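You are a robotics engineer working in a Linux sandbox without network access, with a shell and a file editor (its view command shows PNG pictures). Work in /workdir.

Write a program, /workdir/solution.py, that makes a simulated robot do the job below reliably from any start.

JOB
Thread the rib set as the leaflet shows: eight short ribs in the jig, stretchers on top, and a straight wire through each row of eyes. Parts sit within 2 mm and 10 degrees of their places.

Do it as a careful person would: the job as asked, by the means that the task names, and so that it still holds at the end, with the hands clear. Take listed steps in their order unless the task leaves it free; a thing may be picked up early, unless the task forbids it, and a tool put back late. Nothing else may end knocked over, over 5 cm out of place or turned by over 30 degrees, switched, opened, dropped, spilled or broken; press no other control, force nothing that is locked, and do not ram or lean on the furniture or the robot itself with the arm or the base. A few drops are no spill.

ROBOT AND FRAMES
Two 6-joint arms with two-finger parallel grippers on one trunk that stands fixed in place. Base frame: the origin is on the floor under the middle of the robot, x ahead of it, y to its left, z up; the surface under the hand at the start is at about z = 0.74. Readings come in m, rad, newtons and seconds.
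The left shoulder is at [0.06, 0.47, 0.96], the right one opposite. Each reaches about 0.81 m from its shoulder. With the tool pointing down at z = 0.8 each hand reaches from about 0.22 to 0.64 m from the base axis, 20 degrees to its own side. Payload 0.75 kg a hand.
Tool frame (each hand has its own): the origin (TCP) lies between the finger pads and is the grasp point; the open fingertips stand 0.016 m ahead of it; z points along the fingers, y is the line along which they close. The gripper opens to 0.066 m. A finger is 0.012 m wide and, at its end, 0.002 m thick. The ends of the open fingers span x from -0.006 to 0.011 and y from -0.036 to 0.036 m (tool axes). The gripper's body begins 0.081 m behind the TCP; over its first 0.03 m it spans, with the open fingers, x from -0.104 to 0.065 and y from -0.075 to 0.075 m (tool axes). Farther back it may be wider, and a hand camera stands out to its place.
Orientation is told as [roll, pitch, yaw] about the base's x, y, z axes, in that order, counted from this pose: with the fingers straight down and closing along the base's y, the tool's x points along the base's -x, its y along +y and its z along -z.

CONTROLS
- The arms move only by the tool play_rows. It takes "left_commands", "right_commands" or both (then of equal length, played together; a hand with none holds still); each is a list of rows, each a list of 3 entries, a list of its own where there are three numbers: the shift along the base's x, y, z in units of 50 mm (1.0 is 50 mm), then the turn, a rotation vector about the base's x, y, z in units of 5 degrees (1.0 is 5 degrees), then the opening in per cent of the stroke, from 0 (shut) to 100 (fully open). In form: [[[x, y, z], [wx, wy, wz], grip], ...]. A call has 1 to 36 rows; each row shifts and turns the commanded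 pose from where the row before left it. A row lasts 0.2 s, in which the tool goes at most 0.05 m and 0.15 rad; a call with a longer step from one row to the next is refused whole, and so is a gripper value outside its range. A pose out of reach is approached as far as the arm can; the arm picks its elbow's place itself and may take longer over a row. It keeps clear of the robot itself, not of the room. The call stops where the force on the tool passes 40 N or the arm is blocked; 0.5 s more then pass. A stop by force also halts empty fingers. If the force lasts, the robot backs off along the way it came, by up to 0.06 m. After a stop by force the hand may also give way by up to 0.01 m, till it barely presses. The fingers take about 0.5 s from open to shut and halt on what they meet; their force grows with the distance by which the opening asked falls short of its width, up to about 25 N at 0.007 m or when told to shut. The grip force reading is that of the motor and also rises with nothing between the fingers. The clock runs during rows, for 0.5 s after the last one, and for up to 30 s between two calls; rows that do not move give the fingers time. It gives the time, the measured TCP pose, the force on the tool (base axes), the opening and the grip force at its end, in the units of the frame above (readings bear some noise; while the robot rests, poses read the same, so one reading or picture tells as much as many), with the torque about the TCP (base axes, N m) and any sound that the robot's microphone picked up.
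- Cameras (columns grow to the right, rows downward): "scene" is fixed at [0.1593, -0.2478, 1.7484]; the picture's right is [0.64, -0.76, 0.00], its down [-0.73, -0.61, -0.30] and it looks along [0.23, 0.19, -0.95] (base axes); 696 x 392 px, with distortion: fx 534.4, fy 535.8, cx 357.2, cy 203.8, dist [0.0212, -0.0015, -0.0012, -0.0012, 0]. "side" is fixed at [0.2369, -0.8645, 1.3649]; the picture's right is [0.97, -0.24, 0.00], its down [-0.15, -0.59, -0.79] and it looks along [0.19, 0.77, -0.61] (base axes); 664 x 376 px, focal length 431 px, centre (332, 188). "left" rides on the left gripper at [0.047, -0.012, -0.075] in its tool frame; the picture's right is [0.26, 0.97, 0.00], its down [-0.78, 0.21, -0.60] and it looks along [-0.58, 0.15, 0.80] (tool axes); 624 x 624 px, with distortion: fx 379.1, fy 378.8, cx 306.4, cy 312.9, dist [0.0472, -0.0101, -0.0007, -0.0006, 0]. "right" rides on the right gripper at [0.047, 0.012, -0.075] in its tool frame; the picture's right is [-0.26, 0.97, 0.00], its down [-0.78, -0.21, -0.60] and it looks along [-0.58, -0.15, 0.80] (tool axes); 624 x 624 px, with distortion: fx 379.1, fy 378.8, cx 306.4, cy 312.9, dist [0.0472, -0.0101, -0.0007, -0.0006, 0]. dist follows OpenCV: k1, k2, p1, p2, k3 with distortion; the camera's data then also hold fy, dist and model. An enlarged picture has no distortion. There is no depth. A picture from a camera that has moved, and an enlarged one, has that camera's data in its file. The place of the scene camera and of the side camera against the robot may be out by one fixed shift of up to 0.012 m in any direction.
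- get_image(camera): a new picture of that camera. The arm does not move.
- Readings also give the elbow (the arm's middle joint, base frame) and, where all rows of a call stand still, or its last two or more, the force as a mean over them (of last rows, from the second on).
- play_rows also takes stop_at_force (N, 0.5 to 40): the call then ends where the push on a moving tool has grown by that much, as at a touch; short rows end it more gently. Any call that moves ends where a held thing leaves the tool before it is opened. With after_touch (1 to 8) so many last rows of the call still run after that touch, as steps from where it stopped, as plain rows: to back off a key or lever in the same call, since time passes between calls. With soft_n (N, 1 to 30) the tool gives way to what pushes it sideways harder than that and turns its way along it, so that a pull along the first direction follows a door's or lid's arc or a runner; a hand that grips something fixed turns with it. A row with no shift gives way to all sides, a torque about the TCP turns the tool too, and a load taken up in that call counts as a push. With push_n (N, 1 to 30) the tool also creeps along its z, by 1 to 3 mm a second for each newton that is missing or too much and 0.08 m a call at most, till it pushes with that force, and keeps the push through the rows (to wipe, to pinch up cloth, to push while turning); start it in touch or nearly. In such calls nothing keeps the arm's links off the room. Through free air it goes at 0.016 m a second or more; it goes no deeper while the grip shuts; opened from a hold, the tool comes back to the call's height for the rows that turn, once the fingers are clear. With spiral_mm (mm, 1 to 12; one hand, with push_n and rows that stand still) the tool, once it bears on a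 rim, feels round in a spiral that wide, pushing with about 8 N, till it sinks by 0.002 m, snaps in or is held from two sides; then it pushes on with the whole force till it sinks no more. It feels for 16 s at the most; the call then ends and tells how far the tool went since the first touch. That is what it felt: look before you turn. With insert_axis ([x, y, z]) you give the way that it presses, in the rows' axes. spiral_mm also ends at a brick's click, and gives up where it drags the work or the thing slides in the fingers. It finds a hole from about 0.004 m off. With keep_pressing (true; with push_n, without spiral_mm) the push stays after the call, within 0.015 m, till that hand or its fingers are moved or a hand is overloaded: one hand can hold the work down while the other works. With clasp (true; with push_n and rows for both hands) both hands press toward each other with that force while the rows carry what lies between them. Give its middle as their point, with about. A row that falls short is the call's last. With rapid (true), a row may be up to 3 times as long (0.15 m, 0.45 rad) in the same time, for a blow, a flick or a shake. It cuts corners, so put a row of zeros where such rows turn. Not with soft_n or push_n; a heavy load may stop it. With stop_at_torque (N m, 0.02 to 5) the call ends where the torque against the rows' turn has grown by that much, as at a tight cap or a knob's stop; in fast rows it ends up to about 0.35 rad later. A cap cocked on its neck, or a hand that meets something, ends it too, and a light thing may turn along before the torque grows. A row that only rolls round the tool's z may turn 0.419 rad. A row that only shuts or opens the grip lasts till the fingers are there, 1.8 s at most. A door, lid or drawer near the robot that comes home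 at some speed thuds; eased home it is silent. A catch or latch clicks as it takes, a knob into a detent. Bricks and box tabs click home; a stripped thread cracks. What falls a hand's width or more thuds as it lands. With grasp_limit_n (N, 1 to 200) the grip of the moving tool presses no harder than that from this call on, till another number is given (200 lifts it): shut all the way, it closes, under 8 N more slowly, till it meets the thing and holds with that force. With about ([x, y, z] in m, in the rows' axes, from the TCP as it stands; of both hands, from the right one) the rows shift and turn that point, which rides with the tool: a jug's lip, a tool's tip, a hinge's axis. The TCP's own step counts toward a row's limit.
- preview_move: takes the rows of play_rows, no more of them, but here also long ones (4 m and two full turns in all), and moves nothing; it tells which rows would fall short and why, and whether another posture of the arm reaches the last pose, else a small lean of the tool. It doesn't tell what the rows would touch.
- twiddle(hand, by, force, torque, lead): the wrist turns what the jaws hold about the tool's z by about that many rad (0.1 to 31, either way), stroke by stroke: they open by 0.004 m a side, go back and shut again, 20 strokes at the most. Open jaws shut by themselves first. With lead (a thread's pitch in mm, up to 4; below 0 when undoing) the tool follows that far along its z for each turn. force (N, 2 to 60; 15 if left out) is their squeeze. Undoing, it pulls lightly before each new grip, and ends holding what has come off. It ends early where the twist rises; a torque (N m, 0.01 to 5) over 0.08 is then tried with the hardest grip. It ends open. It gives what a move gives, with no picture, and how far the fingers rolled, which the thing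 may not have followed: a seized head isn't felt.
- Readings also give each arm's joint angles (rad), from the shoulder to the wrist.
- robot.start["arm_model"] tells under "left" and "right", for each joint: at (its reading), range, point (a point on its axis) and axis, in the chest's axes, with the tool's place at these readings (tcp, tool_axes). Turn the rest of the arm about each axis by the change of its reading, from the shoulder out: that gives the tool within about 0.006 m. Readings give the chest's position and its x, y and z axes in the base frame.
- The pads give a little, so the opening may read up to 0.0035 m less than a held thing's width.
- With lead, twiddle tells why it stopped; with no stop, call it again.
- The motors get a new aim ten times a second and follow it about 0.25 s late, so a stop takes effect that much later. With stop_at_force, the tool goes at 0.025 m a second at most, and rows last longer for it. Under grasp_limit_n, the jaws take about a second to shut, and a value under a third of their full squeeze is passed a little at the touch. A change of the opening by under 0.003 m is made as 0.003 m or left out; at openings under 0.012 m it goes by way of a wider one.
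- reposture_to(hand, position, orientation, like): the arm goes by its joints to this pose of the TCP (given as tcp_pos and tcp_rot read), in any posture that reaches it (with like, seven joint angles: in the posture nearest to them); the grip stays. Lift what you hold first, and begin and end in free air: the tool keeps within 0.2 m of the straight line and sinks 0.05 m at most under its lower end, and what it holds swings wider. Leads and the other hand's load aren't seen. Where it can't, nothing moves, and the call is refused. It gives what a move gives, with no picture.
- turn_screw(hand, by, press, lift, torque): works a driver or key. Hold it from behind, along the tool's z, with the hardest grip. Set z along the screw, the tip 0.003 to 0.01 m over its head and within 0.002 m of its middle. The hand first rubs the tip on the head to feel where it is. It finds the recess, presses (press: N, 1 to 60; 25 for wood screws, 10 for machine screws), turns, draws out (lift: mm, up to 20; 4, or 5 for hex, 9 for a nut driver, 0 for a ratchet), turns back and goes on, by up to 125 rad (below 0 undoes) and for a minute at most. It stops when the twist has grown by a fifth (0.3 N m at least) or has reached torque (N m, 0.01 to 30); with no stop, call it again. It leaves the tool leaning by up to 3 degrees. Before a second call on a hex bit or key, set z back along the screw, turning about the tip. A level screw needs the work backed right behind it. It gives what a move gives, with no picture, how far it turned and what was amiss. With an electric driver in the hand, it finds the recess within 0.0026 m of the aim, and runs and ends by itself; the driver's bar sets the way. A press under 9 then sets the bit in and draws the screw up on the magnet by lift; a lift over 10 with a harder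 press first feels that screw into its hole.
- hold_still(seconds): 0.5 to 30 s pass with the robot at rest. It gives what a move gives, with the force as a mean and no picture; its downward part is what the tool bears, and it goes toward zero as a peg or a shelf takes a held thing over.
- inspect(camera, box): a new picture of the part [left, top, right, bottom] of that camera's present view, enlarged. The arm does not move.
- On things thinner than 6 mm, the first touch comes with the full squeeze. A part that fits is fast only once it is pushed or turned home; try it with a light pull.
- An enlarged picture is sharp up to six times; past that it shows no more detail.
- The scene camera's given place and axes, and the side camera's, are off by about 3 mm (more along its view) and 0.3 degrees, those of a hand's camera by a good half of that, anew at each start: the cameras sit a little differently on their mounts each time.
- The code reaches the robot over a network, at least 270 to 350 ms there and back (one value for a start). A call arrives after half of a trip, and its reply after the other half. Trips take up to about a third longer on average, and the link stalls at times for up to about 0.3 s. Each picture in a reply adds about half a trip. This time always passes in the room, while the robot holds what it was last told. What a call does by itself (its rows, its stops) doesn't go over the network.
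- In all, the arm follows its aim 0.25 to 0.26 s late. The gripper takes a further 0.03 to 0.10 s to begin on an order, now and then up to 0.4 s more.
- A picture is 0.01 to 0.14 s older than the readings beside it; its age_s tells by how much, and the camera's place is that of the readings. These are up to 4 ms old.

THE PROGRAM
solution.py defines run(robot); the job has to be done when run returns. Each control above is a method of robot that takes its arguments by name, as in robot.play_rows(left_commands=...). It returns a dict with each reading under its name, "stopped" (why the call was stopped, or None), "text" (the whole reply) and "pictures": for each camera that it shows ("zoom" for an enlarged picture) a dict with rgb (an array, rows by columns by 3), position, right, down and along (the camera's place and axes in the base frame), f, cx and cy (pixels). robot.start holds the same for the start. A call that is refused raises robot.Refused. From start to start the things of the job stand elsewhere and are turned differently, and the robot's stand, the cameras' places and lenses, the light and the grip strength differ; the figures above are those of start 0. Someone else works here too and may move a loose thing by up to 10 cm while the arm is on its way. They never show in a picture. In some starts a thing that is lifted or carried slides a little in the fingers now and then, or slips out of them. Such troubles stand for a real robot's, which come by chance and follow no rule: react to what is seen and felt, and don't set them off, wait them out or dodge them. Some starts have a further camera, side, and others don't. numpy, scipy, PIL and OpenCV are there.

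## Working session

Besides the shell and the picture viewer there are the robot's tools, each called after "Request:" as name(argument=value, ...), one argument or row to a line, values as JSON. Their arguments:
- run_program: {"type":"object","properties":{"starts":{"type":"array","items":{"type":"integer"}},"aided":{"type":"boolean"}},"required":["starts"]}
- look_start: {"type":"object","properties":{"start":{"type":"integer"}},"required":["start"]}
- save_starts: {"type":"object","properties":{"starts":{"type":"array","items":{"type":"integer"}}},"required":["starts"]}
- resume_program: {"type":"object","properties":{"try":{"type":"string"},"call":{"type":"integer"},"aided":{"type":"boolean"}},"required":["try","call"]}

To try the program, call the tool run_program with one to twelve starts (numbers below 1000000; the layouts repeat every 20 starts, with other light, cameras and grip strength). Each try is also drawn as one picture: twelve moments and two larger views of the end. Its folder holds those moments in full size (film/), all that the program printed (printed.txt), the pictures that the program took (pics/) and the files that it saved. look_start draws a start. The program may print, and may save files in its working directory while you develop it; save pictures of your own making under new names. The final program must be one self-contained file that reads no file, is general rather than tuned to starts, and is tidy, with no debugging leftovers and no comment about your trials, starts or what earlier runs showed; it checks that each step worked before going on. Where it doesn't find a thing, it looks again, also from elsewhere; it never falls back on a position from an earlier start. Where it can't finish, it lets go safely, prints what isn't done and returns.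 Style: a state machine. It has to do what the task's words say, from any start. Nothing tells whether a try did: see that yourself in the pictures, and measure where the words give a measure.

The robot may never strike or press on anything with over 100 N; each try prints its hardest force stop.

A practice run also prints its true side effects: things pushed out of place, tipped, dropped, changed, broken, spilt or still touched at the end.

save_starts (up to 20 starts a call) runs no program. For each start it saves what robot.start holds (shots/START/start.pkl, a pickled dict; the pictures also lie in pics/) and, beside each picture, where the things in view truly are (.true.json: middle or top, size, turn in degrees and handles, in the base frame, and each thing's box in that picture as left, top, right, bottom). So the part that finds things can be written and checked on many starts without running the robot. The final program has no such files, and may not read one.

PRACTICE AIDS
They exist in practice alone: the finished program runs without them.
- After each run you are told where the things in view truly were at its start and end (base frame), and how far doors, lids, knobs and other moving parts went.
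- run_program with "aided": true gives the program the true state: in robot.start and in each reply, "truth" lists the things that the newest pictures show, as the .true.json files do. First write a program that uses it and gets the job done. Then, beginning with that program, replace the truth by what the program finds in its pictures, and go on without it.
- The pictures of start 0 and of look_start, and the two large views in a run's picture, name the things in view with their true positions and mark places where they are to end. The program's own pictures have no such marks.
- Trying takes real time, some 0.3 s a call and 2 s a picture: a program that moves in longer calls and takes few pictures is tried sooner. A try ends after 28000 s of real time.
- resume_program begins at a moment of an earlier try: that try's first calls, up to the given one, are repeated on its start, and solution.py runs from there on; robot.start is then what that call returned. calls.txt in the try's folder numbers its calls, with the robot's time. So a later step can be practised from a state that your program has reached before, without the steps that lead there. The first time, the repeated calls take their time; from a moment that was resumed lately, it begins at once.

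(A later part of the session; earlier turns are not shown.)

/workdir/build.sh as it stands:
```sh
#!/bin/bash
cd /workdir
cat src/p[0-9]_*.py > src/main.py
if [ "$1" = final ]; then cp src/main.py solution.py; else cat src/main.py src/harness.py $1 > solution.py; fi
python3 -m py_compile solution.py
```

```bash
cd /workdir && cat src/p2_vision.py
```

```text
# --------------------------------------------------------------------------------------------------------- vision

class View:
    """A picture with its camera.  `hidden` lists the shapes, with their poses to the camera, that cover parts of it."""

    def __init__(self, picture, place=None, hidden=()):
        self.rgb = np.asarray(picture["rgb"])
        self.height, self.width = self.rgb.shape[:2]
        self.f = np.array([picture["f"], picture.get("fy") or picture["f"]], float)
        self.centre = np.array([picture["cx"], picture["cy"]], float)
        self.dist = np.zeros(5) if picture.get("dist") is None else np.array(picture["dist"], float)
        self.place = self.stated_place(picture) if place is None else place
        self.hidden = list(hidden)
        self.tone = np.log(cv2.GaussianBlur(self.rgb.astype(np.float32), (0, 0), 0.7) + 60)
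        self.arm = self.joints = None

    @staticmethod
    def stated_place(picture):
        axes = np.array([picture["right"], picture["down"], picture["along"]], float).T
        return pose(Rotation.from_matrix(axes).as_matrix(), np.array(picture["position"]) * 1000)

    def project(self, points):
        x, y = np.moveaxis(points[..., :2] / np.maximum(points[..., 2:], 1e-3), -1, 0)
        r = np.minimum(x * x + y * y, 2.5)
        k1, k2, p1, p2, k3 = self.dist
        x, y, gain = np.clip(x, -5, 5), np.clip(y, -5, 5), 1 + r * (k1 + r * (k2 + r * k3))
        bent = [x * gain + 2 * p1 * x * y + p2 * (r + 2 * x * x), y * gain + p1 * (r + 2 * y * y) + 2 * p2 * x * y]
        return np.stack(bent, -1) * self.f + self.centre

    def inside(self, pixels, margin=3):
        return ((pixels > margin) & (pixels < (self.width - 1 - margin, self.height - 1 - margin))).all(-1)

    def shows(self, points, others=()):
        """Which of the points, given to the camera, are in the picture and not covered."""
        points = np.reshape(points, (-1, 3))
        depth = cast(self.hidden + list(others), points / np.maximum(points[:, 2:], 1e-3))[0]
        return (points[:, 2] > 15) & self.inside(self.project(points)) & (depth > points[:, 2] - 0.3)

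    def motion(self, points, normals):
        """How far each point moves along its normal in the picture for a twist in the camera's frame."""
        pull = np.c_[normals, -(normals * points[:, :2]).sum(1) / points[:, 2]] * (self.f[0] / points[:, 2:])
        return np.c_[pull, np.cross(points, pull)]

    def across(self, pixels, normals, reach):
        """The tones along each normal, from -reach to reach pixels."""
        offsets, along = np.arange(-reach, reach + 1), normals[:, ::-1] * (1, -1)
        return sum(sample(self.tone, (pixels + k * along)[:, None] + offsets[:, None] * normals[:, None])
                   for k in (-2, 0, 2)) / 3


def sample(image, pixels):
    pixels = pixels.astype(np.float32)
    return cv2.remap(image, pixels[..., 0], pixels[..., 1], cv2.INTER_LINEAR, borderMode=cv2.BORDER_REPLICATE)


def cast(scene, rays):
    """The depth, normal and stuff of the first solid that each ray (x, y, 1) meets."""
    depth, normal, stuff = np.full(len(rays), np.inf), np.zeros((len(rays), 3)), np.zeros(len(rays), int)
    for shape, place in scene:
        origin, local = inverse(place)[:3, 3], rays @ place[:3, :3]
        for corners, planes, what in shape.solids:
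            seen = apply(place, corners)
            near = np.arange(len(rays) if seen[:, 2].max() > 1 else 0)
            if seen[:, 2].min() > 1:
                flat = seen[:, :2] / seen[:, 2:]
                (x0, y0), (x1, y1) = flat.min(0), flat.max(0)
                near = np.flatnonzero((rays[:, 0] >= x0) & (rays[:, 0] <= x1) & (rays[:, 1] >= y0) & (rays[:, 1] <= y1))
            if len(near):
                slope = local[near] @ planes[:, :3].T
                slope[slope == 0] = 1e-12
                meet = -(planes[:, :3] @ origin + planes[:, 3]) / slope
                entries = np.where(slope < 0, meet, -np.inf)
                entry = entries.max(1)
                hit = (entry < np.where(slope > 0, meet, np.inf).min(1)) & (entry > 0) & (entry < depth[near])
                near = near[hit]
                depth[near], normal[near], stuff[near] = entry[hit], planes[entries[hit].argmax(1), :3], what
    return depth, normal, stuff


def edge_tables():
    """For each pair of stuffs: the change of tone across their edge where it is known, and whether to use the edge."""
    change, usable = np.zeros((9, 9, 3)), np.ones((9, 9), bool)
    lighter, warmer = np.ones(3) / 3 ** 0.5, np.array([2, -1, -1]) / 6 ** 0.5
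    for dark in (ROD, FINGER):
        change[dark], change[:, dark] = lighter, -lighter
    change[NOTHING, WOOD], change[WOOD, NOTHING] = warmer, -warmer
    usable[MASK] = usable[:, MASK] = False
    for smooth in (FINGER, ROD, METAL):
        usable[smooth, smooth] = False
    return change, usable


TONE_CHANGE, USABLE = edge_tables()


class Edges:
    """Points on those edges of a shape that a view should show."""

    def __init__(self, view, shape, place, others, gap=7):
        self.view = view
        a, b = apply(place, shape.edges[:, 0]), apply(place, shape.edges[:, 1])
        low, high = np.zeros(len(a)), np.ones(len(a))
        (left, top), (right, bottom) = -view.centre / view.f, ((view.width, view.height) - view.centre) / view.f
        for plane in ((0, 0, 1, -15), (1, 0, -left, 0), (-1, 0, right, 0), (0, 1, -top, 0), (0, -1, bottom, 0)):
            da, db = a @ plane[:3] + plane[3], b @ plane[:3] + plane[3]
            cross = da / np.where(da == db, 1e-9, da - db)
            low, high = np.where(da < 0, np.maximum(low, cross), low), np.where(db < 0, np.minimum(high, cross), high)
            high[(da < 0) & (db < 0)] = -1
        a, b = (a + (b - a) * low[:, None])[high > low], (a + (b - a) * high[:, None])[high > low]
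        span = (b[:, :2] / b[:, 2:] - a[:, :2] / a[:, 2:]) * view.f[0]
        length = np.linalg.norm(span, axis=1)
        count = np.where(length > 4, np.maximum(1, length // gap), 0).astype(int)
        i = np.repeat(np.arange(len(a)), count)
        part = (np.arange(len(i)) - np.repeat(np.cumsum(count) - count, count) + 0.5) / count[i]
        part = part * a[i, 2] / (part * a[i, 2] + (1 - part) * b[i, 2])
        points, normals = a[i] + (b - a)[i] * part[:, None], span[i, ::-1] * (-1, 1) / length[i, None]
        aside = np.c_[normals, np.zeros(len(i))] / view.f[0]
        rays = np.concatenate([points / points[:, 2:] + aside * step for step in (-1.5, -0.02, 0.02, 1.5)])
        depth, face, stuff = cast([(shape, place), *others, *view.hidden], rays)
        depth, face, stuff = depth.reshape(4, -1), face.reshape(4, -1, 3), stuff.reshape(4, -1)
        alike, flat = stuff[:-1] == stuff[1:], np.abs(face[:-1] - face[1:]).sum(2) < 0.3
        keep = (np.abs(depth[1:3].min(0) - points[:, 2]) < 0.5) & alike[0] & alike[2]
        keep &= ~alike[1] | (flat[0] & ~flat[1] & flat[2])
        keep &= USABLE[stuff[1], stuff[2]] & view.inside(view.project(points))
        self.points, self.normals = apply(inverse(place), points[keep]), normals[keep]
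        self.pixels, self.stuff = view.project(points[keep]), stuff[1:3, keep]

    def __len__(self):
        return len(self.points)

    def strength(self, reach):
        """How much of an edge of the right kind there is at each offset from -reach - 1 to reach + 1."""
        tones = self.view.across(self.pixels, self.normals, reach + 2)
        step, wanted = tones[:, 2:] - tones[:, :-2], TONE_CHANGE[self.stuff[0], self.stuff[1]]
        signed = np.einsum("ijk,ik->ij", step, wanted)
        return np.where(wanted.any(1)[:, None], signed, np.linalg.norm(step, axis=2)) / 1.73


def summits(strength):
    middle = strength[:, 1:-1]
    return np.where((middle > strength[:, :-2]) & (middle >= strength[:, 2:]), middle, 0)


def candidates(strength, reach):
    """The offsets of the four strongest peaks on each line, and how much each can be trusted."""
    peaks, rows = summits(strength), np.arange(len(strength))[:, None]
    order = np.argsort(-peaks, 1)[:, :4]
    a, b, c = (strength[rows, order + k] for k in range(3))
    fine = np.clip(0.5 * (a - c) / np.minimum(a - 2 * b + c, -1e-6), -0.5, 0.5)
    return order - reach + fine, np.clip((peaks[rows, order] - 0.012) / 0.04, 0, 1)


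def search(strength, motion, reach, rng):
    """The unit-normal step that lays the points on the strongest peaks, by a cross-entropy search."""
    chosen = rng.permutation(len(motion))[:400]
    score = np.sqrt(np.clip((summits(strength[chosen]) - 0.012) / 0.12, 0, 1)).astype(np.float32)
    motion, offsets = motion[chosen].astype(np.float32), np.arange(2 * reach + 1)
    pool = rng.normal(size=(2500, 6)) * 1.3
    for blur in np.geomspace(max(reach / 6, 1.5), 1.2, 7):
        soft = (score[:, None] * np.exp(-0.5 * ((offsets[:, None] - offsets) / blur) ** 2).astype(np.float32)).max(2)
        soft -= 0.7 * soft.mean(1, keepdims=True)
        soft[:, [0, -1]] = 0
        at = np.clip(np.rint(pool.astype(np.float32) @ motion.T).astype(int) + reach, 0, 2 * reach)
        value = soft.ravel()[at + np.arange(len(soft)) * len(offsets)].mean(1) - 0.002 * (pool ** 2).sum(1)
        best = pool[np.argsort(-value)[:40]]
        step = np.linalg.cholesky(np.linalg.inv(motion.T @ motion / len(motion) / (0.45 * blur) ** 2 + 4 * np.eye(6)))
        pool = np.r_[best, np.repeat(best, 20, 0) + rng.normal(size=(800, 6)) @ step.T]
    return best[0]


class Fit:
    """Fits a shape to one or more views, from a guess of its pose with a covariance in the shape's own frame.

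    `sights` pairs each view with the pose of the guess's frame to its camera.  `share` is the part of the expected
    edges that was found, and `weakest` that part among the edges that fix the worst-supported direction.
    """

    TRUST = 1.5     # in one edge point, per square pixel

    def __init__(self, shape, sights, guess, cov, others=(), kind=Edges):
        self.shape, self.sights, self.others, self.kind = shape, sights, others, kind
        self.pose, self.info, self.count, self.share, self.weakest = guess, np.zeros((6, 6)), 0, 0.0, 0.0
        rng, prior = np.random.default_rng(0), np.linalg.inv(cov)
        for scale in (1, 0.3):
            marks, root = self.marks(), np.linalg.cholesky(cov) * scale
            if not marks:
                return
            motion = self.motion(marks) @ root
            reach = int(min(70, 3.2 * np.percentile(np.linalg.norm(motion, axis=1), 85)))
            if reach > 3:
                strength = np.concatenate([part.strength(reach + 2) for part, _ in marks])
                self.pose = self.pose @ from_twist(root @ search(strength, motion, reach + 2, rng))
        for reach in (5, 3):
            marks = self.marks()
            if not marks:
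                return
            offsets, trust = candidates(np.concatenate([part.strength(reach) for part, _ in marks]), reach)
            for width in np.maximum(np.array([0.6, 0.45, 0.33, 0.25, 0.2]) * reach, 1):
                miss = offsets - self.moved(marks)[:, None]
                weight = trust / (1 + (miss / width) ** 2) ** 2
                miss, weight = miss[np.arange(len(miss)), weight.argmax(1)], weight.max(1)
                motion = self.motion(marks)
                self.info = self.TRUST * motion.T @ (motion * weight[:, None])
                pull = self.TRUST * motion.T @ (weight * miss) - prior @ to_twist(inverse(guess) @ self.pose)
                self.pose = self.pose @ from_twist(np.linalg.solve(self.info + prior, pull))
        self.count, self.share, self.weights, self.found = len(weight), weight.mean(), weight, marks
        self.weakest = eigh(self.info + prior, self.TRUST * motion.T @ motion + prior, eigvals_only=True)[0]
        self.cov = np.linalg.inv(self.info + prior)

    def marks(self):
        marks = [(self.kind(view, self.shape, frame @ self.pose, [(s, frame @ t) for s, t in self.others]), frame)
                 for view, frame in self.sights]
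        return [(part, frame) for part, frame in marks if len(part) > 3]

    def motion(self, marks):
        return np.concatenate([part.view.motion(apply(frame @ self.pose, part.points), part.normals)
                               @ adjoint(frame @ self.pose) for part, frame in marks])

    def moved(self, marks):
        return np.concatenate([((part.view.project(apply(frame @ self.pose, part.points)) - part.pixels)
                                * part.normals).sum(1) for part, frame in marks])


class ColourMap:
    """The table from above, as several views show it: how much each cell looks like table, wood or bare metal."""

    CELL, CORNER, SIZE = 4.0, np.array([130.0, -680.0]), (160, 330)
    TINTS = {"table": (0.0, 0.0), "wood": (0.62, -0.2), "metal": (0.33, 0.24)}      # red and blue, against the table

    def __init__(self, views):
        cells = self.CORNER + self.CELL * np.stack(np.indices(self.SIZE), -1)
        ground = np.dstack([cells, np.full(self.SIZE, TABLE + 7)])
        self.votes = {name: np.zeros(self.SIZE, np.float32) for name in self.TINTS}
        total = np.full(self.SIZE, 0.3, np.float32)
        for view in views:
            points = apply(inverse(view.place), ground)
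            colour = np.log(sample(cv2.blur(view.rgb, (3, 3)), view.project(points)) + 4.0)
            tint, light = colour[..., [0, 2]] - colour[..., [1]], colour[..., 1]
            seen = view.shows(points).reshape(self.SIZE)
            green = seen & (tint[..., 0] < -0.18) & (tint[..., 1] < -0.08) & (light > 3.8)
            if green.sum() < 200:
                continue
            tint, light = tint - np.median(tint[green], 0), light - np.median(light[green])
            away = np.stack([np.linalg.norm(tint - centre, axis=-1) for centre in self.TINTS.values()])
            seen &= (away.min(0) < 0.25) & (light > np.where(away.argmin(0) == 2, -0.1, -0.6))
            for k, name in enumerate(self.TINTS):
                self.votes[name] += seen & (away.argmin(0) == k)
            total += seen
        for name in self.TINTS:
            self.votes[name] /= total

    def find(self, tint, half_length, half_width):
        """The best place for a board of this tint and size with table around it, and its score up to 1."""
        radius = int((np.hypot(half_length, half_width) + 30) / self.CELL)
        grid = self.CELL * (np.stack(np.indices((2 * radius + 1,) * 2), -1) - radius)
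        inner = 2 * self.votes[tint] - sum(self.votes.values())
        outer = self.votes["table"] - self.votes[tint]
        best = (-1, None)
        for angle in np.arange(-90, 90, 2.5):
            beyond = (np.abs(grid @ turn("z", angle)[:2, :2]) - (half_length, half_width)).max(-1)
            score = sum(0.5 * cv2.filter2D(votes, -1, (part / part.sum()).astype(np.float32), borderType=0)
                        for votes, part in ((inner, beyond < -2), (outer, (beyond > 2) & (beyond < 26))))
            if score.max() > best[0]:
                x, y = self.CORNER + self.CELL * np.array(np.unravel_index(score.argmax(), self.SIZE))
                best = (float(score.max()), shift(x, y, TABLE) @ turn("z", angle))
        return best
```

```bash
cd /workdir && cat src/p3_arm.py
```

```text
# ----------------------------------------------------------------------------------------------------------- arms

DOWN = pose(np.diag([-1.0, 1, -1]))         # the tool at roll, pitch and yaw zero
UPPER_ARM, FOREARM, HAND = np.array([59.55, 0, 300]), 300.0, 199.75
JOINT_LOW, JOINT_HIGH = np.array([-2.9, -1.7, 0.5, -2.9, 0.2, -3.0]), np.array([2.9, 1.19, 2.9, 2.9, 2.1, 3.0])
STROKE = 66.0


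class Trouble(Exception):
    """A step did not go as planned."""


class Slipped(Trouble):
    """A held part has left the fingers."""


class Servo:
    """A Kalman filter for how far the joints rest from their aims: sag, a local bias, friction and an unknown start."""

    SAG, BIAS, START, FRICTION = slice(0, 5), slice(5, 11), slice(11, 17), slice(17, 23)
    BIAS_SPREAD = np.array([0.8, 2.0, 1.5, 1.2, 1.5, 1.0]) / 1000
    NOISE = np.array([0.6, 1.0, 0.9, 1.0, 1.2, 1.5]) / 1000

    def __init__(self):
        self.state = np.r_[15, 7, 12, 5, 7, np.zeros(12), 4.2, 12, 7.5, 2.7, 2.2, 4.8] / 1000
        self.cov = np.diag(np.r_[[0.005] * 5, self.BIAS_SPREAD, np.zeros(6), 0.3 * self.state[self.FRICTION]] ** 2)

    def terms(self, joints, ways, tool, jacobian):
        """The joints' distance from their aims per unit of the state, after they have moved in these ways."""
        terms = np.zeros((6, 23))
        reach = np.array([np.cos(joints[0]), np.sin(joints[0]), 0]) @ tool[:3, 2]
        terms[1, 0] = np.sin(joints[1] + 0.196)
        terms[1, 1] = terms[2, 2] = np.sin(joints[1] + joints[2])
        terms[2, 3], terms[3:5, 4] = reach, -jacobian[2, 3:5] / HAND
        terms[:, self.BIAS], terms[:, self.FRICTION] = np.eye(6), -np.diag(ways)
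        terms[:, self.START] = np.linalg.solve(jacobian, block_diag(np.eye(3), tool[:3, :3]))
        return terms

    def restart(self, tool, jacobian, doubt):
        slack = block_diag(np.eye(3), tool[:3, :3].T) @ jacobian * self.state[self.FRICTION] * doubt
        self.state[self.START], self.cov[self.START], self.cov[:, self.START] = 0, 0, 0
        self.cov[self.START, self.START] = slack @ slack.T + spread(1.5 * doubt, 0.003 * doubt)

    def travel(self, distance):
        kept = np.exp(-distance / 0.8)
        self.state[self.BIAS] *= kept
        self.cov[self.BIAS] *= kept
        self.cov[:, self.BIAS] *= kept
        self.cov[self.BIAS, self.BIAS] += np.diag(self.BIAS_SPREAD ** 2 * (1 - kept ** 2))

    def learn(self, terms, lag, moved):
        for row, value, noise in zip(terms[moved], lag[moved], self.NOISE[moved]):
            miss, gain = value - row @ self.state, self.cov @ row
            variance = max(row @ gain + noise ** 2, miss ** 2 / 9)
            self.state += gain * miss / variance
            self.cov -= np.outer(gain, gain) / variance


class Arm:
    """One arm with its camera.  Its poses are those of its own readings."""

    def __init__(self, robot, name):
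        self.robot, self.name, self.side = robot, name, 1 if name == "left" else -1
        self.shoulder = np.array([60.0, 470 * self.side, 960])
        axes = [[0.256 * self.side, -0.776, -0.577], [0.967, 0.206 * self.side, 0.152 * self.side], [0, -0.597, 0.802]]
        self.mount = pose(Rotation.from_matrix(axes).as_matrix(), (47.2, -12.5 * self.side, -74.9))
        self.servo, self.load = Servo(), None
        self.read(robot.start)
        self.opening = self.width
        self.rebase(1)

    def read(self, reply):
        rot = Rotation.from_euler("xyz", reply[self.name + "_tcp_rot"]).as_matrix()
        self.tool = pose(rot, 1000 * np.array(reply[self.name + "_tcp_pos"])) @ DOWN
        self.joints = self.solve(self.tool)
        self.width = 1000 * reply[self.name + "_gripper_width"]

    def chain(self, q):
        """The tool's pose and its Jacobian at these joint angles."""
        rot, at, axes, points = np.eye(3), self.shoulder, [], []
        for axis, angle, link in zip((2, 1, 1, 2, 1, 2), q, (0, UPPER_ARM, (0, 0, FOREARM), 0, 0, (0, 0, HAND))):
            axes.append(rot[:, axis])
            points.append(at)
            rot = rot @ spin(axis, angle)
            at = at + rot @ (np.zeros(3) + link)
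        return pose(rot, at), np.r_[np.cross(axes, at - np.array(points)).T, np.array(axes).T]

    def solve(self, tool):
        """The joint angles for a pose, with the elbow up; out of reach, the elbow's angle falls below its limit."""
        wrist = tool[:3, 3] - HAND * tool[:3, 2] - self.shoulder
        upper, crank = np.linalg.norm(UPPER_ARM), np.arctan2(UPPER_ARM[0], UPPER_ARM[2])
        cosine = (wrist @ wrist - upper ** 2 - FOREARM ** 2) / (2 * upper * FOREARM)
        bend = np.arccos(np.clip(cosine, -1, 1)) - max(cosine - 1, 0)
        waist = np.arctan2(wrist[1], wrist[0])
        lift = np.arctan2(np.hypot(*wrist[:2]), wrist[2]) - crank
        lift -= np.arctan2(FOREARM * np.sin(bend), upper + FOREARM * np.cos(bend))
        rest = (spin(2, waist) @ spin(1, lift + bend + crank)).T @ tool[:3, :3]
        return np.array([waist, lift, bend + crank, np.arctan2(rest[1, 2], rest[0, 2]),
                         np.arccos(np.clip(rest[2, 2], -1, 1)), np.arctan2(rest[2, 1], -rest[2, 0])])

    def room(self, *tools):
        """How far the joints stay from their limits at these poses, in rad."""
        return min(np.minimum(q - JOINT_LOW, (JOINT_HIGH - q) * (1, 3, 1, 1, 1, 1)).min() for q in map(self.solve, tools))

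    def terms(self, joints, ways):
        return self.servo.terms(joints, ways, *self.chain(joints))

    def aim_for(self, joints, ways):
        return self.chain(joints - self.terms(joints, ways) @ self.servo.state)[0]

    def rebase(self, doubt):
        """Starts afresh from the reading, where the commanded pose is not known."""
        self.ways = np.zeros(6)
        self.servo.restart(*self.chain(self.joints), doubt)
        self.aim = self.aim_for(self.joints, self.ways)

    def line(self, start, goal, pace):
        """Joint angles, row by row, along a straight line, turning whichever way round the wrist allows."""
        turned = goal[:3, :3] @ start[:3, :3].T
        yaw = np.arctan2(turned[1, 0] - turned[0, 1], turned[0, 0] + turned[1, 1])
        rest = rotvec(start[:3, :3].T @ spin(2, -yaw) @ goal[:3, :3])
        for sweep in (yaw, yaw - 2 * np.pi * np.sign(yaw)):
            steps = max(np.linalg.norm(goal[:3, 3] - start[:3, 3]) / pace, np.hypot(sweep, np.linalg.norm(rest)) / 0.11)
            ramp = min(3.0, np.sqrt(steps) + 1)
            speed = np.minimum(1, (np.arange(int(np.ceil(steps + ramp))) + 0.5) / ramp)
            parts = np.cumsum(speed * speed[::-1]) / (speed * speed[::-1]).sum()
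            path = np.array([self.solve(pose(spin(2, sweep * s) @ start[:3, :3] @ Rotation.from_rotvec(rest * s).as_matrix(),
                                             start[:3, 3] + (goal[:3, 3] - start[:3, 3]) * s)) for s in np.r_[0, parts]])
            if np.abs(np.diff(path, axis=0)).max() < 1 and np.abs(path[:, [3, 5]]).max() < 3.04 and path[:, 2].min() > 0.35:
                return path
        raise Trouble(f"the {self.name} arm has no straight way to its goal")

    def rows_along(self, goals, pace):
        """Command rows through the goals, each aim led ahead of its joint by what sag and friction will take."""
        rows, start = [], self.tool
        for goal in goals:
            path = self.line(start, goal, pace)
            steps = np.diff(path, axis=0)
            trend = steps * (np.abs(steps).sum() / np.maximum(np.abs(steps).sum(1, keepdims=True), 1e-9))
            for joints, self.ways in zip(path[1:], np.sign(trend) * (np.abs(trend) > Servo.NOISE * 0.6)):
                aim = self.aim_for(joints, self.ways)
                move, twist = aim[:3, 3] - self.aim[:3, 3], rotvec(aim[:3, :3] @ self.aim[:3, :3].T)
                count = int(max(np.linalg.norm(move) / 49, np.linalg.norm(twist) / 0.148)) + 1
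                rows += [[(move / count / 50).tolist(), (np.degrees(twist) / count / 5).tolist(), self.percent()]] * count
                self.aim = aim
            start = goal
        return rows

    def percent(self):
        return float(np.clip(100 * self.opening / STROKE, 0, 100))

    def play(self, rows):
        for first in range(0, len(rows), 36):
            reply = self.robot.play_rows(**{self.name + "_commands": rows[first:first + 36]})
            self.read(reply)
            if reply["stopped"] or "out of reach" in reply["text"]:
                self.rebase(2)
                if self.load is not None and self.width < self.load.least_width:
                    raise Slipped(f"the {self.load.name} has left the {self.name} hand")
                raise Trouble(f"the {self.name} arm was stopped: {reply['stopped'] or 'out of reach'}")

    def move(self, *goals, pace=36.0, free=True):
        """Goes through the goals at `pace` mm a row.  Only a move in free air teaches the servo model."""
        before = self.joints
        self.play(self.rows_along(goals, pace))
        self.servo.travel(np.linalg.norm(self.joints - before))
        if free:
            self.servo.learn(self.terms(self.joints, self.ways), self.joints - self.solve(self.aim), self.ways != 0)

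    def miss(self, goal):
        error = to_twist(inverse(goal) @ self.tool)
        return np.linalg.norm(error[:3]), np.linalg.norm(error[3:])

    def settle(self, goal, mm=0.7, rad=0.005):
        for _ in range(5):
            if np.all(np.less(self.miss(goal), (mm, rad))):
                break
            self.move(goal, pace=8)

    def grip(self, opening):
        self.opening = opening
        self.play([[[0, 0, 0], [0, 0, 0], self.percent()]])

    def view(self, picture=None):
        picture = picture or self.robot.get_image(camera=self.name)["pictures"][self.name]
        camera = inverse(self.mount)
        view = View(picture, self.tool @ self.mount, [(hand_mask(round(self.width * 2) / 2), camera)])
        view.arm, view.joints = self, self.joints
        return view

    def calibrate(self, view):
        """Finds where the camera really sits, from the open fingers in its picture."""
        view.hidden, camera = [], inverse(self.mount)
        fit = Fit(Shape(finger_solids(self.width, FINGER) + knuckle_solids(self.width)), [(view, camera)], np.eye(4),
                  carry(self.mount, spread((1.2, 1.2, 2.5), 0.003)))
        if fit.share > 0.7:
            self.mount = inverse(camera @ fit.pose)
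        return fit.share > 0.7


# ------------------------------------------------------------------------------------------------------- the atlas

class Thing:
    """The jig or a holder.  `rest` is its rough pose, and `stay` counts the places at which it has been found."""

    def __init__(self, name, shape, tint, half_size, height, drift):
        self.name, self.shape, self.tint, self.half_size, self.height = name, shape, tint, half_size, height
        self.bare = Shape([(corners, stuff) for corners, _, stuff in shape.solids if stuff != MASK])
        self.drift = spread(np.array([1, 1, 0]) * drift, np.array([0, 0, 0.005]) * drift)
        self.rest, self.stay, self.sightings = None, 0, 0

    def put(self, rest):
        self.rest, self.stay, self.sightings = rest, self.stay + 1, 0


class Sighting:
    """A thing as an arm sees it in one posture, and how the arm's unknown errors would shift it."""

    FIXED = np.r_[[0.015] * 3, [0.025] * 3, [1.0] * 3, [0.005] * 3, [1.5] * 3, [0.004] * 3]
    SMOOTH = np.r_[0.001, 0.002, 0.002, 0.003, 0.003, 0.003, [0.3] * 3, [0.001] * 3]
    SCALE = np.array([0.7, 0.4, 0.4, 0.7, 0.6, 1.2])
    PLACE, TABLE_HEIGHT = spread((10, 10, 0.3), (0.001, 0.001, 0.03)), spread((0, 0, 3), 0)

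    def __init__(self, thing, arm, joints):
        tool, jacobian = arm.chain(joints)
        back = inverse(thing.rest)
        moving = np.c_[adjoint(back @ shift(*tool[:3, 3])) @ jacobian, adjoint(back @ tool)]
        self.fixed = np.c_[moving, adjoint(back @ shift(*arm.shoulder))] * self.FIXED
        self.smooth, self.posture = moving * self.SMOOTH, joints / self.SCALE
        self.arm, self.thing, self.stay, self.number = arm, thing, thing.stay, thing.sightings

    def shared(self, other):
        cov = self.TABLE_HEIGHT.copy()
        if other.arm is self.arm:
            alike = np.exp(-0.5 * np.sum((self.posture - other.posture) ** 2))
            cov += self.fixed @ other.fixed.T + alike * self.smooth @ other.smooth.T
        if other.thing is self.thing and other.stay == self.stay:
            cov += self.PLACE + self.thing.drift * min(self.number, other.number)
        return cov


class Atlas:
    """A Gaussian process over all sightings: it tells where a thing stands by an arm's readings, in any posture."""

    def __init__(self):
        self.sightings, self.cov, self.values = [], np.zeros((0, 0)), np.zeros(0)

    def links(self, sighting):
        return np.hstack([np.zeros((6, 0))] + [sighting.shared(other) for other in self.sightings])

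    def expect(self, thing, arm, joints):
        """The thing's pose by this arm's readings, and its covariance in the thing's own frame."""
        sighting = Sighting(thing, arm, joints)
        links, cov = self.links(sighting), sighting.shared(sighting)
        gain = cho_solve(self.factor, links.T).T if self.sightings else links
        return thing.rest @ from_twist(gain @ self.values), cov - gain @ links.T

    def add(self, thing, arm, joints, place, cov):
        sighting = Sighting(thing, arm, joints)
        links = self.links(sighting)
        self.cov = np.block([[self.cov, links.T], [links, sighting.shared(sighting) + cov]])
        self.values = np.r_[self.values, to_twist(inverse(thing.rest) @ place)]
        self.factor = cho_factor(self.cov)
        self.sightings.append(sighting)
        thing.sightings += 1

    def goal(self, thing, arm, relative):
        """The reading at which the arm's tool truly has this pose in the thing's frame."""
        joints = arm.solve(thing.rest @ relative)
        for _ in range(2):
            goal = self.expect(thing, arm, joints)[0] @ relative
            joints = arm.solve(goal)
        return goal

    def hand(self, thing, arm):
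        """The tool's true pose in the thing's frame."""
        return inverse(self.expect(thing, arm, arm.joints)[0]) @ arm.tool

    def sight(self, thing, view):
        """Fits the thing in a hand's view and learns from that.  Gives the thing's pose to the camera, or None."""
        place, cov = self.expect(thing, view.arm, view.joints)
        frame, near_hand = inverse(view.place) @ place, inverse(place) @ view.arm.chain(view.joints)[0]
        fit = Fit(thing.shape, [(view, frame)], np.eye(4), 1.5 * cov + carry(near_hand, spread(0.4, 0.002)))
        if fit.count < 40 or fit.share < 0.55 or fit.weakest < 0.3:
            return None
        noise = np.linalg.inv(fit.info + np.linalg.inv(spread(50, 0.2))) + carry(near_hand, spread(0.12, 0.0008))
        self.add(thing, view.arm, view.joints, place @ fit.pose, noise)
        return frame @ fit.pose
```

```bash
cd /workdir && cat src/p4_job.py; cat src/harness.py
```

```text
# -------------------------------------------------------------------------------------------------------- the parts

class Part:
    """A rib or a wire.  It lies at `place` in the frame of `thing`, or a hand holds it at `in_tool`."""

    def __init__(self, thing, place):
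        self.thing, self.place, self.in_tool = thing, place, None
        self.doubt = spread((1.5, 0.5, 0.4), (0.04, 0.003, 0.003))

    @staticmethod
    def grip(x, lean, roll=0):
        """The tool's pose on a part, with the camera toward the part's -x and the wrist leaning that way."""
        return shift(x) @ turn("x", roll) @ turn("y", -lean) @ DOWN @ shift(-PAD_MIDDLE, 0, 6 - FINGER_END)

    def pinched(self, in_tool):
        """Where the closing fingers bring a part that lies between them."""
        foot = -in_tool[:3, :3].T @ (in_tool[:3, 3] - (PAD_MIDDLE, 0, FINGER_END - 6))
        along, at = in_tool[:3, 0] * (1, 0, 1), apply(in_tool, (foot[0], 0, 0)) * (1, 0, 1)
        along /= np.linalg.norm(along)
        up = in_tool[:3, 2] * (1, float(foot[0] > 0), 1)
        side = np.cross(up, along) / np.linalg.norm(np.cross(up, along))
        return pose(np.c_[along, side, np.cross(along, side)], at - foot[0] * along)


class Rib(Part):
    name, shape, mask, marks, least_width = "rib", RIB, RIB_MASK, Edges, 0.6

    @classmethod
    def laying_grip(cls, lean):
        """Takes rod and stretcher together, which keeps the rib upright and its near end in the camera's view."""
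        return cls.grip(-70 + 0.25 * lean, lean)


def jig_seat(slot):
    return shift(0, JIG_SLOTS[slot], JIG_SEAT)


def standout(view, frame, start, end):
    """How far the tone along a line differs from that on both sides of it, or nan if too little of the line shows."""
    points = apply(frame, np.linspace(start, end, 30)[:, None] + [(0, 0, 0), (0, -11, 0), (0, 11, 0)])
    shown = view.shows(points).reshape(-1, 3)
    tones = sample(view.tone, view.project(points))
    difference = np.where(shown[:, 1:], np.linalg.norm(tones[:, 1:] - tones[:, :1], axis=2), np.inf).min(1)
    usable = shown[:, 0] & shown[:, 1:].any(1)
    return np.median(difference[usable]) if usable.sum() > 7 else np.nan


# ---------------------------------------------------------------------------------------------------------- the job

class Job:
    """The state machine.  Each state is a method that does one step, checks it and returns the next state."""

    CRUISE = TABLE + 75         # the tool's height between places

    def __init__(self, robot):
        self.robot, self.atlas = robot, Atlas()
        self.left, self.right = self.arms = Arm(robot, "left"), Arm(robot, "right")
        self.jig = Thing("jig", jig_shape(), "metal", (160, 105), 32, 0.02)
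        self.rack = Thing("rib holder", rack_shape(), "wood", (150, 102.5), 30, 0.08)
        self.wire_rack = Thing("wire holder", wire_rack_shape(), "wood", (115, 37.5), 20, 0.08)
        self.things = self.jig, self.rack, self.wire_rack
        self.ribs, self.filled = [], [False] * 8
        self.part = self.slot = self.route = None

    def run(self):
        state = self.calibrate
        while state:
            try:
                state = state()
            except Trouble as trouble:
                print(trouble)
                state = None

    # ------------------------------------------------------------------------------------------------------ moving

    def other(self, arm):
        return self.left if arm is self.right else self.right

    def travel(self, arm, *goals):
        """Rises to cruising height, crosses to above the first goal and goes down through the goals."""
        rise, drop = (self.CRUISE - tool[2, 3] for tool in (arm.tool, goals[0]))
        arm.move(*[shift(z=rise) @ arm.tool] * int(rise > 10), *[shift(z=drop) @ goals[0]] * int(drop > 10), *goals)

    def park(self, arm):
        spot = shift(290, 470 * arm.side, 960) @ DOWN
        if arm.miss(spot)[0] > 30:
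            self.travel(arm, spot)

    def visit(self, arm, thing, *poses):
        """Sends the other arm aside and this one through poses that are given in a thing's frame."""
        self.park(self.other(arm))
        self.travel(arm, *[self.atlas.goal(thing, arm, relative) for relative in poses])

    def ease(self, arm, thing, relative):
        """How comfortably an arm holds a pose in a thing's frame; below zero it can't."""
        return min(arm.room(thing.rest @ relative), 0.4)

    # ----------------------------------------------------------------------------------------------------- looking

    def look_from(self, thing, poses):
        """Takes a view, with open fingers, from the pose in the thing's frame that a free arm holds most easily."""
        arm, relative = max(itertools.product([arm for arm in self.arms if arm.load is None], poses),
                            key=lambda pair: self.ease(pair[0], thing, pair[1]))
        arm.opening = STROKE
        self.visit(arm, thing, relative)
        return arm.view()

    def locate(self, thing, view):
        frame = self.atlas.sight(thing, view)
        if frame is None:
            raise Trouble(f"the {thing.name} is not where it was")
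        return frame

    def fit_part(self, part, view, frame):
        """Corrects a lying part's place from a view that shows its thing at `frame`."""
        fit = Fit(part.shape, [(view, frame)], part.place, part.doubt, [(part.thing.bare, np.eye(4))], part.marks)
        if fit.count < 15 or fit.share < 0.45:
            raise Trouble(f"the {part.name} is not where it was")
        part.place = fit.pose

    # ------------------------------------------------------------------------------------------------------ states

    def calibrate(self):
        pictures = self.robot.start.get("pictures") or {}
        self.views = []
        for arm in self.arms:
            if arm.width < STROKE - 1:
                arm.grip(STROKE)
            picture = pictures.get(arm.name) or self.robot.get_image(camera=arm.name)["pictures"][arm.name]
            if not arm.calibrate(arm.view(picture)):
                raise Trouble("no fingers")
            self.views.append(arm.view(picture))
        self.views += [View(picture) for name, picture in pictures.items() if name in ("scene", "side")]
        return self.survey

    def survey(self):
        colours = ColourMap(self.views)
        for thing in self.things:
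            thing.put(colours.find(thing.tint, *thing.half_size)[1])
        for view in self.views[:2]:
            for thing in self.things:
                self.atlas.sight(thing, view)
        view = self.look_from(self.rack, [turn("z", side) @ shift(-110, 0, 130) @ DOWN for side in (-90, 90)])
        frame = self.locate(self.rack, view)
        for y in RACK_SLOTS:
            seat = shift(0, y, RACK_SEAT)
            if standout(view, frame @ seat, (-80, 0, 0), (80, 0, 0)) > 0.15:
                near, far = (standout(view, frame @ seat, (15 * way, 0, 6), (80 * way, 0, 6)) for way in (-1, 1))
                self.ribs.append(Rib(self.rack, seat @ turn("z", 0 if near > far else 180)))
        return self.choose

    def routes(self, rib, slot):
        """The ways to bring a rib to a slot, each as its cost and the arms with their grips in turn."""
        leans = range(-20, 36, 5)
        layers = [(self.ease(arm, self.jig, jig_seat(slot) @ grip), abs(lean - 5) / 400, arm, grip)
                  for arm in self.arms for lean in leans for grip in [Rib.laying_grip(lean)]]
        for ease, cost, arm, grip in layers:
            least = min(ease, self.ease(arm, rib.thing, rib.place @ grip))
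            if least > 0.1:
                yield cost - least, [(arm, grip)]
        for taker in self.arms:
            giver, grip = self.other(taker), Rib.laying_grip(25)
            for x, lean in itertools.product((70, 50), (0, -15, 10)):
                first = Rib.grip(x, lean)
                least = min(self.ease(giver, rib.thing, rib.place @ first), self.ease(taker, self.jig, jig_seat(slot) @ grip))
                if least > 0.1:
                    yield 1 - least + (70 - x + lean) / 400, [(giver, first), (taker, grip)]

    def choose(self):
        """Shares the ribs out among the empty slots, and takes up the leftmost slot."""
        slots = [slot for slot in range(8) if not self.filled[slot]]
        if not slots:
            return self.finish
        best = [[min(self.routes(rib, slot), key=lambda route: route[0], default=(100, None)) for rib in self.ribs]
                for slot in slots]
        chosen = linear_sum_assignment([[cost for cost, _ in row] for row in best])[1][0]
        self.slot, self.part, self.route = slots[0], self.ribs[chosen], best[0][chosen][1]
        if self.route is None:
            raise Trouble("no way")
        return self.take_rib

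    def take(self, arm, part, grip):
        thing = part.thing
        arm.opening = STROKE
        self.visit(arm, thing, part.place @ grip @ shift(z=-55))
        view = arm.view()
        self.fit_part(part, view, self.locate(thing, view))
        arm.grip(15)
        self.close_on(arm, part, grip)
        arm.move(shift(z=12) @ arm.tool, pace=8, free=False)

    def close_on(self, arm, part, grip):
        goal = self.atlas.goal(part.thing, arm, part.place @ grip)
        arm.move(goal @ shift(z=-14), goal, pace=14)
        arm.settle(goal, 0.8, 0.008)
        view = arm.view()
        self.atlas.sight(part.thing, view)
        self.fit_part(part, view, inverse(view.place) @ self.atlas.expect(part.thing, arm, arm.joints)[0])
        arm.settle(self.atlas.goal(part.thing, arm, part.place @ grip), 1.0, 0.01)
        arm.grip(0)
        if arm.width < part.least_width:
            raise Trouble(f"the fingers missed the {part.name}")
        arm.load, part.in_tool = part, part.pinched(inverse(self.atlas.hand(part.thing, arm)) @ part.place)

    def take_rib(self):
        self.take(self.route[0][0], self.part, self.route[0][1])
        self.ribs.remove(self.part)
        return self.pass_rib if len(self.route) > 1 else self.lay_rib

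    def pass_rib(self):
        (giver, _), (taker, grip), rib = *self.route, self.part
        meeting = inverse(self.jig.rest) @ shift(380, 0, TABLE + 95) @ turn("z", 90 * giver.side)
        self.visit(giver, self.jig, meeting @ inverse(rib.in_tool))
        rib.thing, rib.place = self.jig, self.atlas.hand(self.jig, giver) @ rib.in_tool
        rib.doubt = spread(2.5, (0.04, 0.015, 0.015))
        taker.opening = STROKE
        self.travel(taker, self.atlas.goal(self.jig, taker, rib.place @ grip @ shift(z=-50)))
        view = taker.view()
        view.hidden.append((RIB_MASK, inverse(view.place) @ self.atlas.expect(self.jig, taker, taker.joints)[0] @ rib.place))
        self.atlas.sight(self.jig, view)
        view.hidden.pop()
        self.fit_part(rib, view, inverse(view.place) @ self.atlas.expect(self.jig, taker, taker.joints)[0])
        rib.doubt = spread(1, (0.04, 0.006, 0.006))
        taker.grip(15)
        self.close_on(taker, rib, grip)
        giver.load = None
        giver.grip(20)
        giver.move(giver.tool @ shift(z=-40))
        self.route = self.route[1:]
        return self.lay_rib

    def inspect_load(self, arm):
        """Sights the jig past the held part, and checks how the part sits in the fingers."""
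        part, view, camera = arm.load, arm.view(), inverse(arm.mount)
        at_pads = inverse(part.in_tool) @ shift(PAD_MIDDLE, 0, FINGER_END - 6)
        fit = Fit(part.shape, [(view, camera)], part.in_tool, carry(at_pads, spread((1, 0.3, 1), (0.03, 0.01, 0.004))),
                  kind=part.marks)
        if fit.share < 0.3:
            raise Trouble("rib not seen in hand")
        part.in_tool = fit.pose
        view.hidden.append((part.mask, camera @ part.in_tool))
        self.locate(self.jig, view)

    def lay_rib(self):
        arm, rib, seat = self.route[0][0], self.part, jig_seat(self.slot)

        def above(height):
            return self.atlas.goal(self.jig, arm, shift(z=height) @ seat @ inverse(rib.in_tool))

        self.visit(arm, self.jig, shift(z=22) @ seat @ inverse(rib.in_tool))
        self.inspect_load(arm)
        arm.move(above(13), pace=8)
        arm.settle(above(13), 0.6, 0.004)
        arm.move(above(-0.3), pace=3, free=False)
        self.inspect_load(arm)
        arm.load = None
        arm.grip(14)
        arm.move(shift(z=15) @ arm.tool, pace=10)
        rib.thing, rib.place, rib.doubt = self.jig, seat, spread(1.2, (0.1, 0.01, 0.01))
        return self.check_rib

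    def check_rib(self):
        arm, rib = self.route[0][0], self.part
        arm.opening = STROKE
        self.visit(arm, self.jig, shift(-10, 0, 70) @ rib.place @ self.route[0][1])
        view = arm.view()
        self.fit_part(rib, view, self.locate(self.jig, view))
        self.filled[self.slot] = True
        return self.choose

    def finish(self):
        for x, side in ((135, 90), (-115, 90)):
            self.locate(self.jig, self.look_from(self.jig, [shift(x) @ turn("z", s) @ shift(-70, 0, 75) @ turn("y", -l) @ DOWN for s in (90, -90) for l in (0, 20)]))
        for arm in self.arms:
            self.park(arm)


def run(robot):
    Job(robot).run()


# ===================================================================== DEVELOPMENT HARNESS (not in the final program)
import pickle as _pk, time as _tm, sys as _sys, traceback as _tb
np.set_printoptions(precision=2, suppress=True, linewidth=200)
class _H:
    calls=[]; n=0; t=0; f=None; overlays=True
def _log(*a):
    if _H.f is None: _H.f=open('log.txt','w')
    print('%4d %6.1f'%(_H.n,_H.t),*a,file=_H.f,flush=True)
def _tw(x): return '['+' '.join('%.2f'%v for v in x[:3])+' |'+' '.join('%.1f'%(v*1e3) for v in x[3:])+']'
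class _Spy:
    def __init__(s,robot): s._r=robot; s.start=robot.start; s.Refused=robot.Refused
    def __getattr__(s,name):
        fn=getattr(s._r,name)
        def call(**k):
            _H.n+=1
            r=fn(**k); _H.t=r.get('time',_H.t)
            _H.calls.append((name,k,{a:(b if a!='pictures' else {c:{x:y for x,y in p.items() if x!='rgb'} for c,p in b.items()}) for a,b in r.items()}))
            if name=='play_rows':
                h='left' if 'left_commands' in k else 'right'; rows=k[h+'_commands']
                snd=[l for l in r['text'].split('\n') if any(w in l.lower() for w in('sound','heard','thud','click'))]
                _log('  rows',h[0],len(rows),'w %.1f'%(r[h+'_gripper_width']*1e3),'ff',r[h+'_finger_force'],'F',r[h+'_contact_force'],r['stopped'] or '',*snd)
            return r
        return call
def _wrap(cls,name,after):
    orig=getattr(cls,name)
    def f(self,*a,**k):
        r=orig(self,*a,**k); after(self,r,*a,**k); return r
    f.__name__=name; setattr(cls,name,f)
def _tag(self,r,*a,**k): self.n=_H.n; self.fits=[]
_wrap(View,'__init__',_tag)
def _overlay(view):
    im=np.clip(255*(view.rgb/255.)**.7,0,255).astype(np.uint8)
    for j,f in enumerate(view.fits):
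        n=0
        for part,frame in f.found:
            w=f.weights[n:n+len(part)];n+=len(part)
            if part.view is view:
                for (u,v),ww in zip(view.project(apply(frame@f.pose,part.points)),w): cv2.circle(im,(int(u*16),int(v*16)),14,((0,255,0) if len(f.shape.solids)>8 else (0,200,255)) if ww>.3 else (255,0,0),-1,cv2.LINE_AA,4)
    cv2.imwrite('o%04d_%s.jpg'%(view.n,view.arm.name[0] if view.arm else 's'),im[:,:,::-1],[cv2.IMWRITE_JPEG_QUALITY,88])
def _fit(self,r,shape,sights,guess,cov,others=(),kind=None):
    names={id(v):k for k,v in globals().items() if isinstance(v,Shape)}
    x=to_twist(inverse(guess)@self.pose)
    _log('  fit',names.get(id(shape),len(shape.solids)),'n',self.count,'share %.2f weak %.2f'%(self.share,self.weakest),_tw(x),'sd',_tw(np.sqrt(np.diag(self.cov))) if self.count else '')
    if self.count and _H.overlays:
        for v,_ in sights: v.fits.append(self); _overlay(v)
_wrap(Fit,'__init__',_fit)
_wrap(Arm,'move',lambda s,r,*g,**k:_log('  move',s.name[0],'at',np.round(s.tool[:3,3]),'miss',_tw(to_twist(inverse(g[-1])@s.tool)),'q',s.joints))
_wrap(Atlas,'sight',lambda s,r,t,v:_log('  sight',t.name,'ok' if r is not None else 'FAILED'))
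def _sl(*a):
    r=_standout(*a); _log('  standout',np.round(a[2]),'%.2f'%r); return r
_standout=standout; standout=_sl
def _load(s,r,arm):
    p=arm.load; h=s.atlas.hand(s.jig,arm)@p.in_tool
    _log('  load in jig', apply(h,[(-115,0,0),(135,0,0)]).ravel(),'roll %.1f'%np.degrees(h[2,1]))
_wrap(Job,'inspect_load',_load)
_wrap(Job,'fit_part',lambda s,r,p,*a,**k:_log('  part',p.name,apply(p.place,[(-115,0,0),(135,0,0)]).ravel(),'roll %.1f'%np.degrees(p.place[2,1])))
def _state(name):
    orig=getattr(Job,name)
    def f(self):
        _log('STATE',name,'slot',self.slot,[(a.name[0],np.round(g[0,3]),np.round(np.degrees(np.arcsin(g[0,2])))) for a,g in (self.route or [])],'real %.0f'%(_tm.time()-_H.t0)); return orig(self)
    f.__name__=name; setattr(Job,name,f)
import inspect as _in
for _n,_f in list(vars(Job).items()):
    if _in.isfunction(_f) and list(_in.signature(_f).parameters)==['self'] and _n not in('run',): _state(_n)
_print=print
def print(*a,**k):
    _print(*a,**k)
    if 'file' not in k: _log('PRINT',*a)
def _main(robot): Job(robot).run()
def run(robot):
    _H.t0=_tm.time(); _H.calls=[]; _H.n=0; _H.f=None
    try: _main(_Spy(robot))
    except Exception:
        _log(_tb.format_exc()); _print(_tb.format_exc()[-900:])
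    _pk.dump(({k:v for k,v in robot.start.items() if k!='pictures'},_H.calls),open('calls.pkl','wb'))
    _print('calls',_H.n,'time',_H.t,'real %.0f'%(_tm.time()-_H.t0))
```

```bash
cd /workdir && ./build.sh
```

```text
(no output)
```

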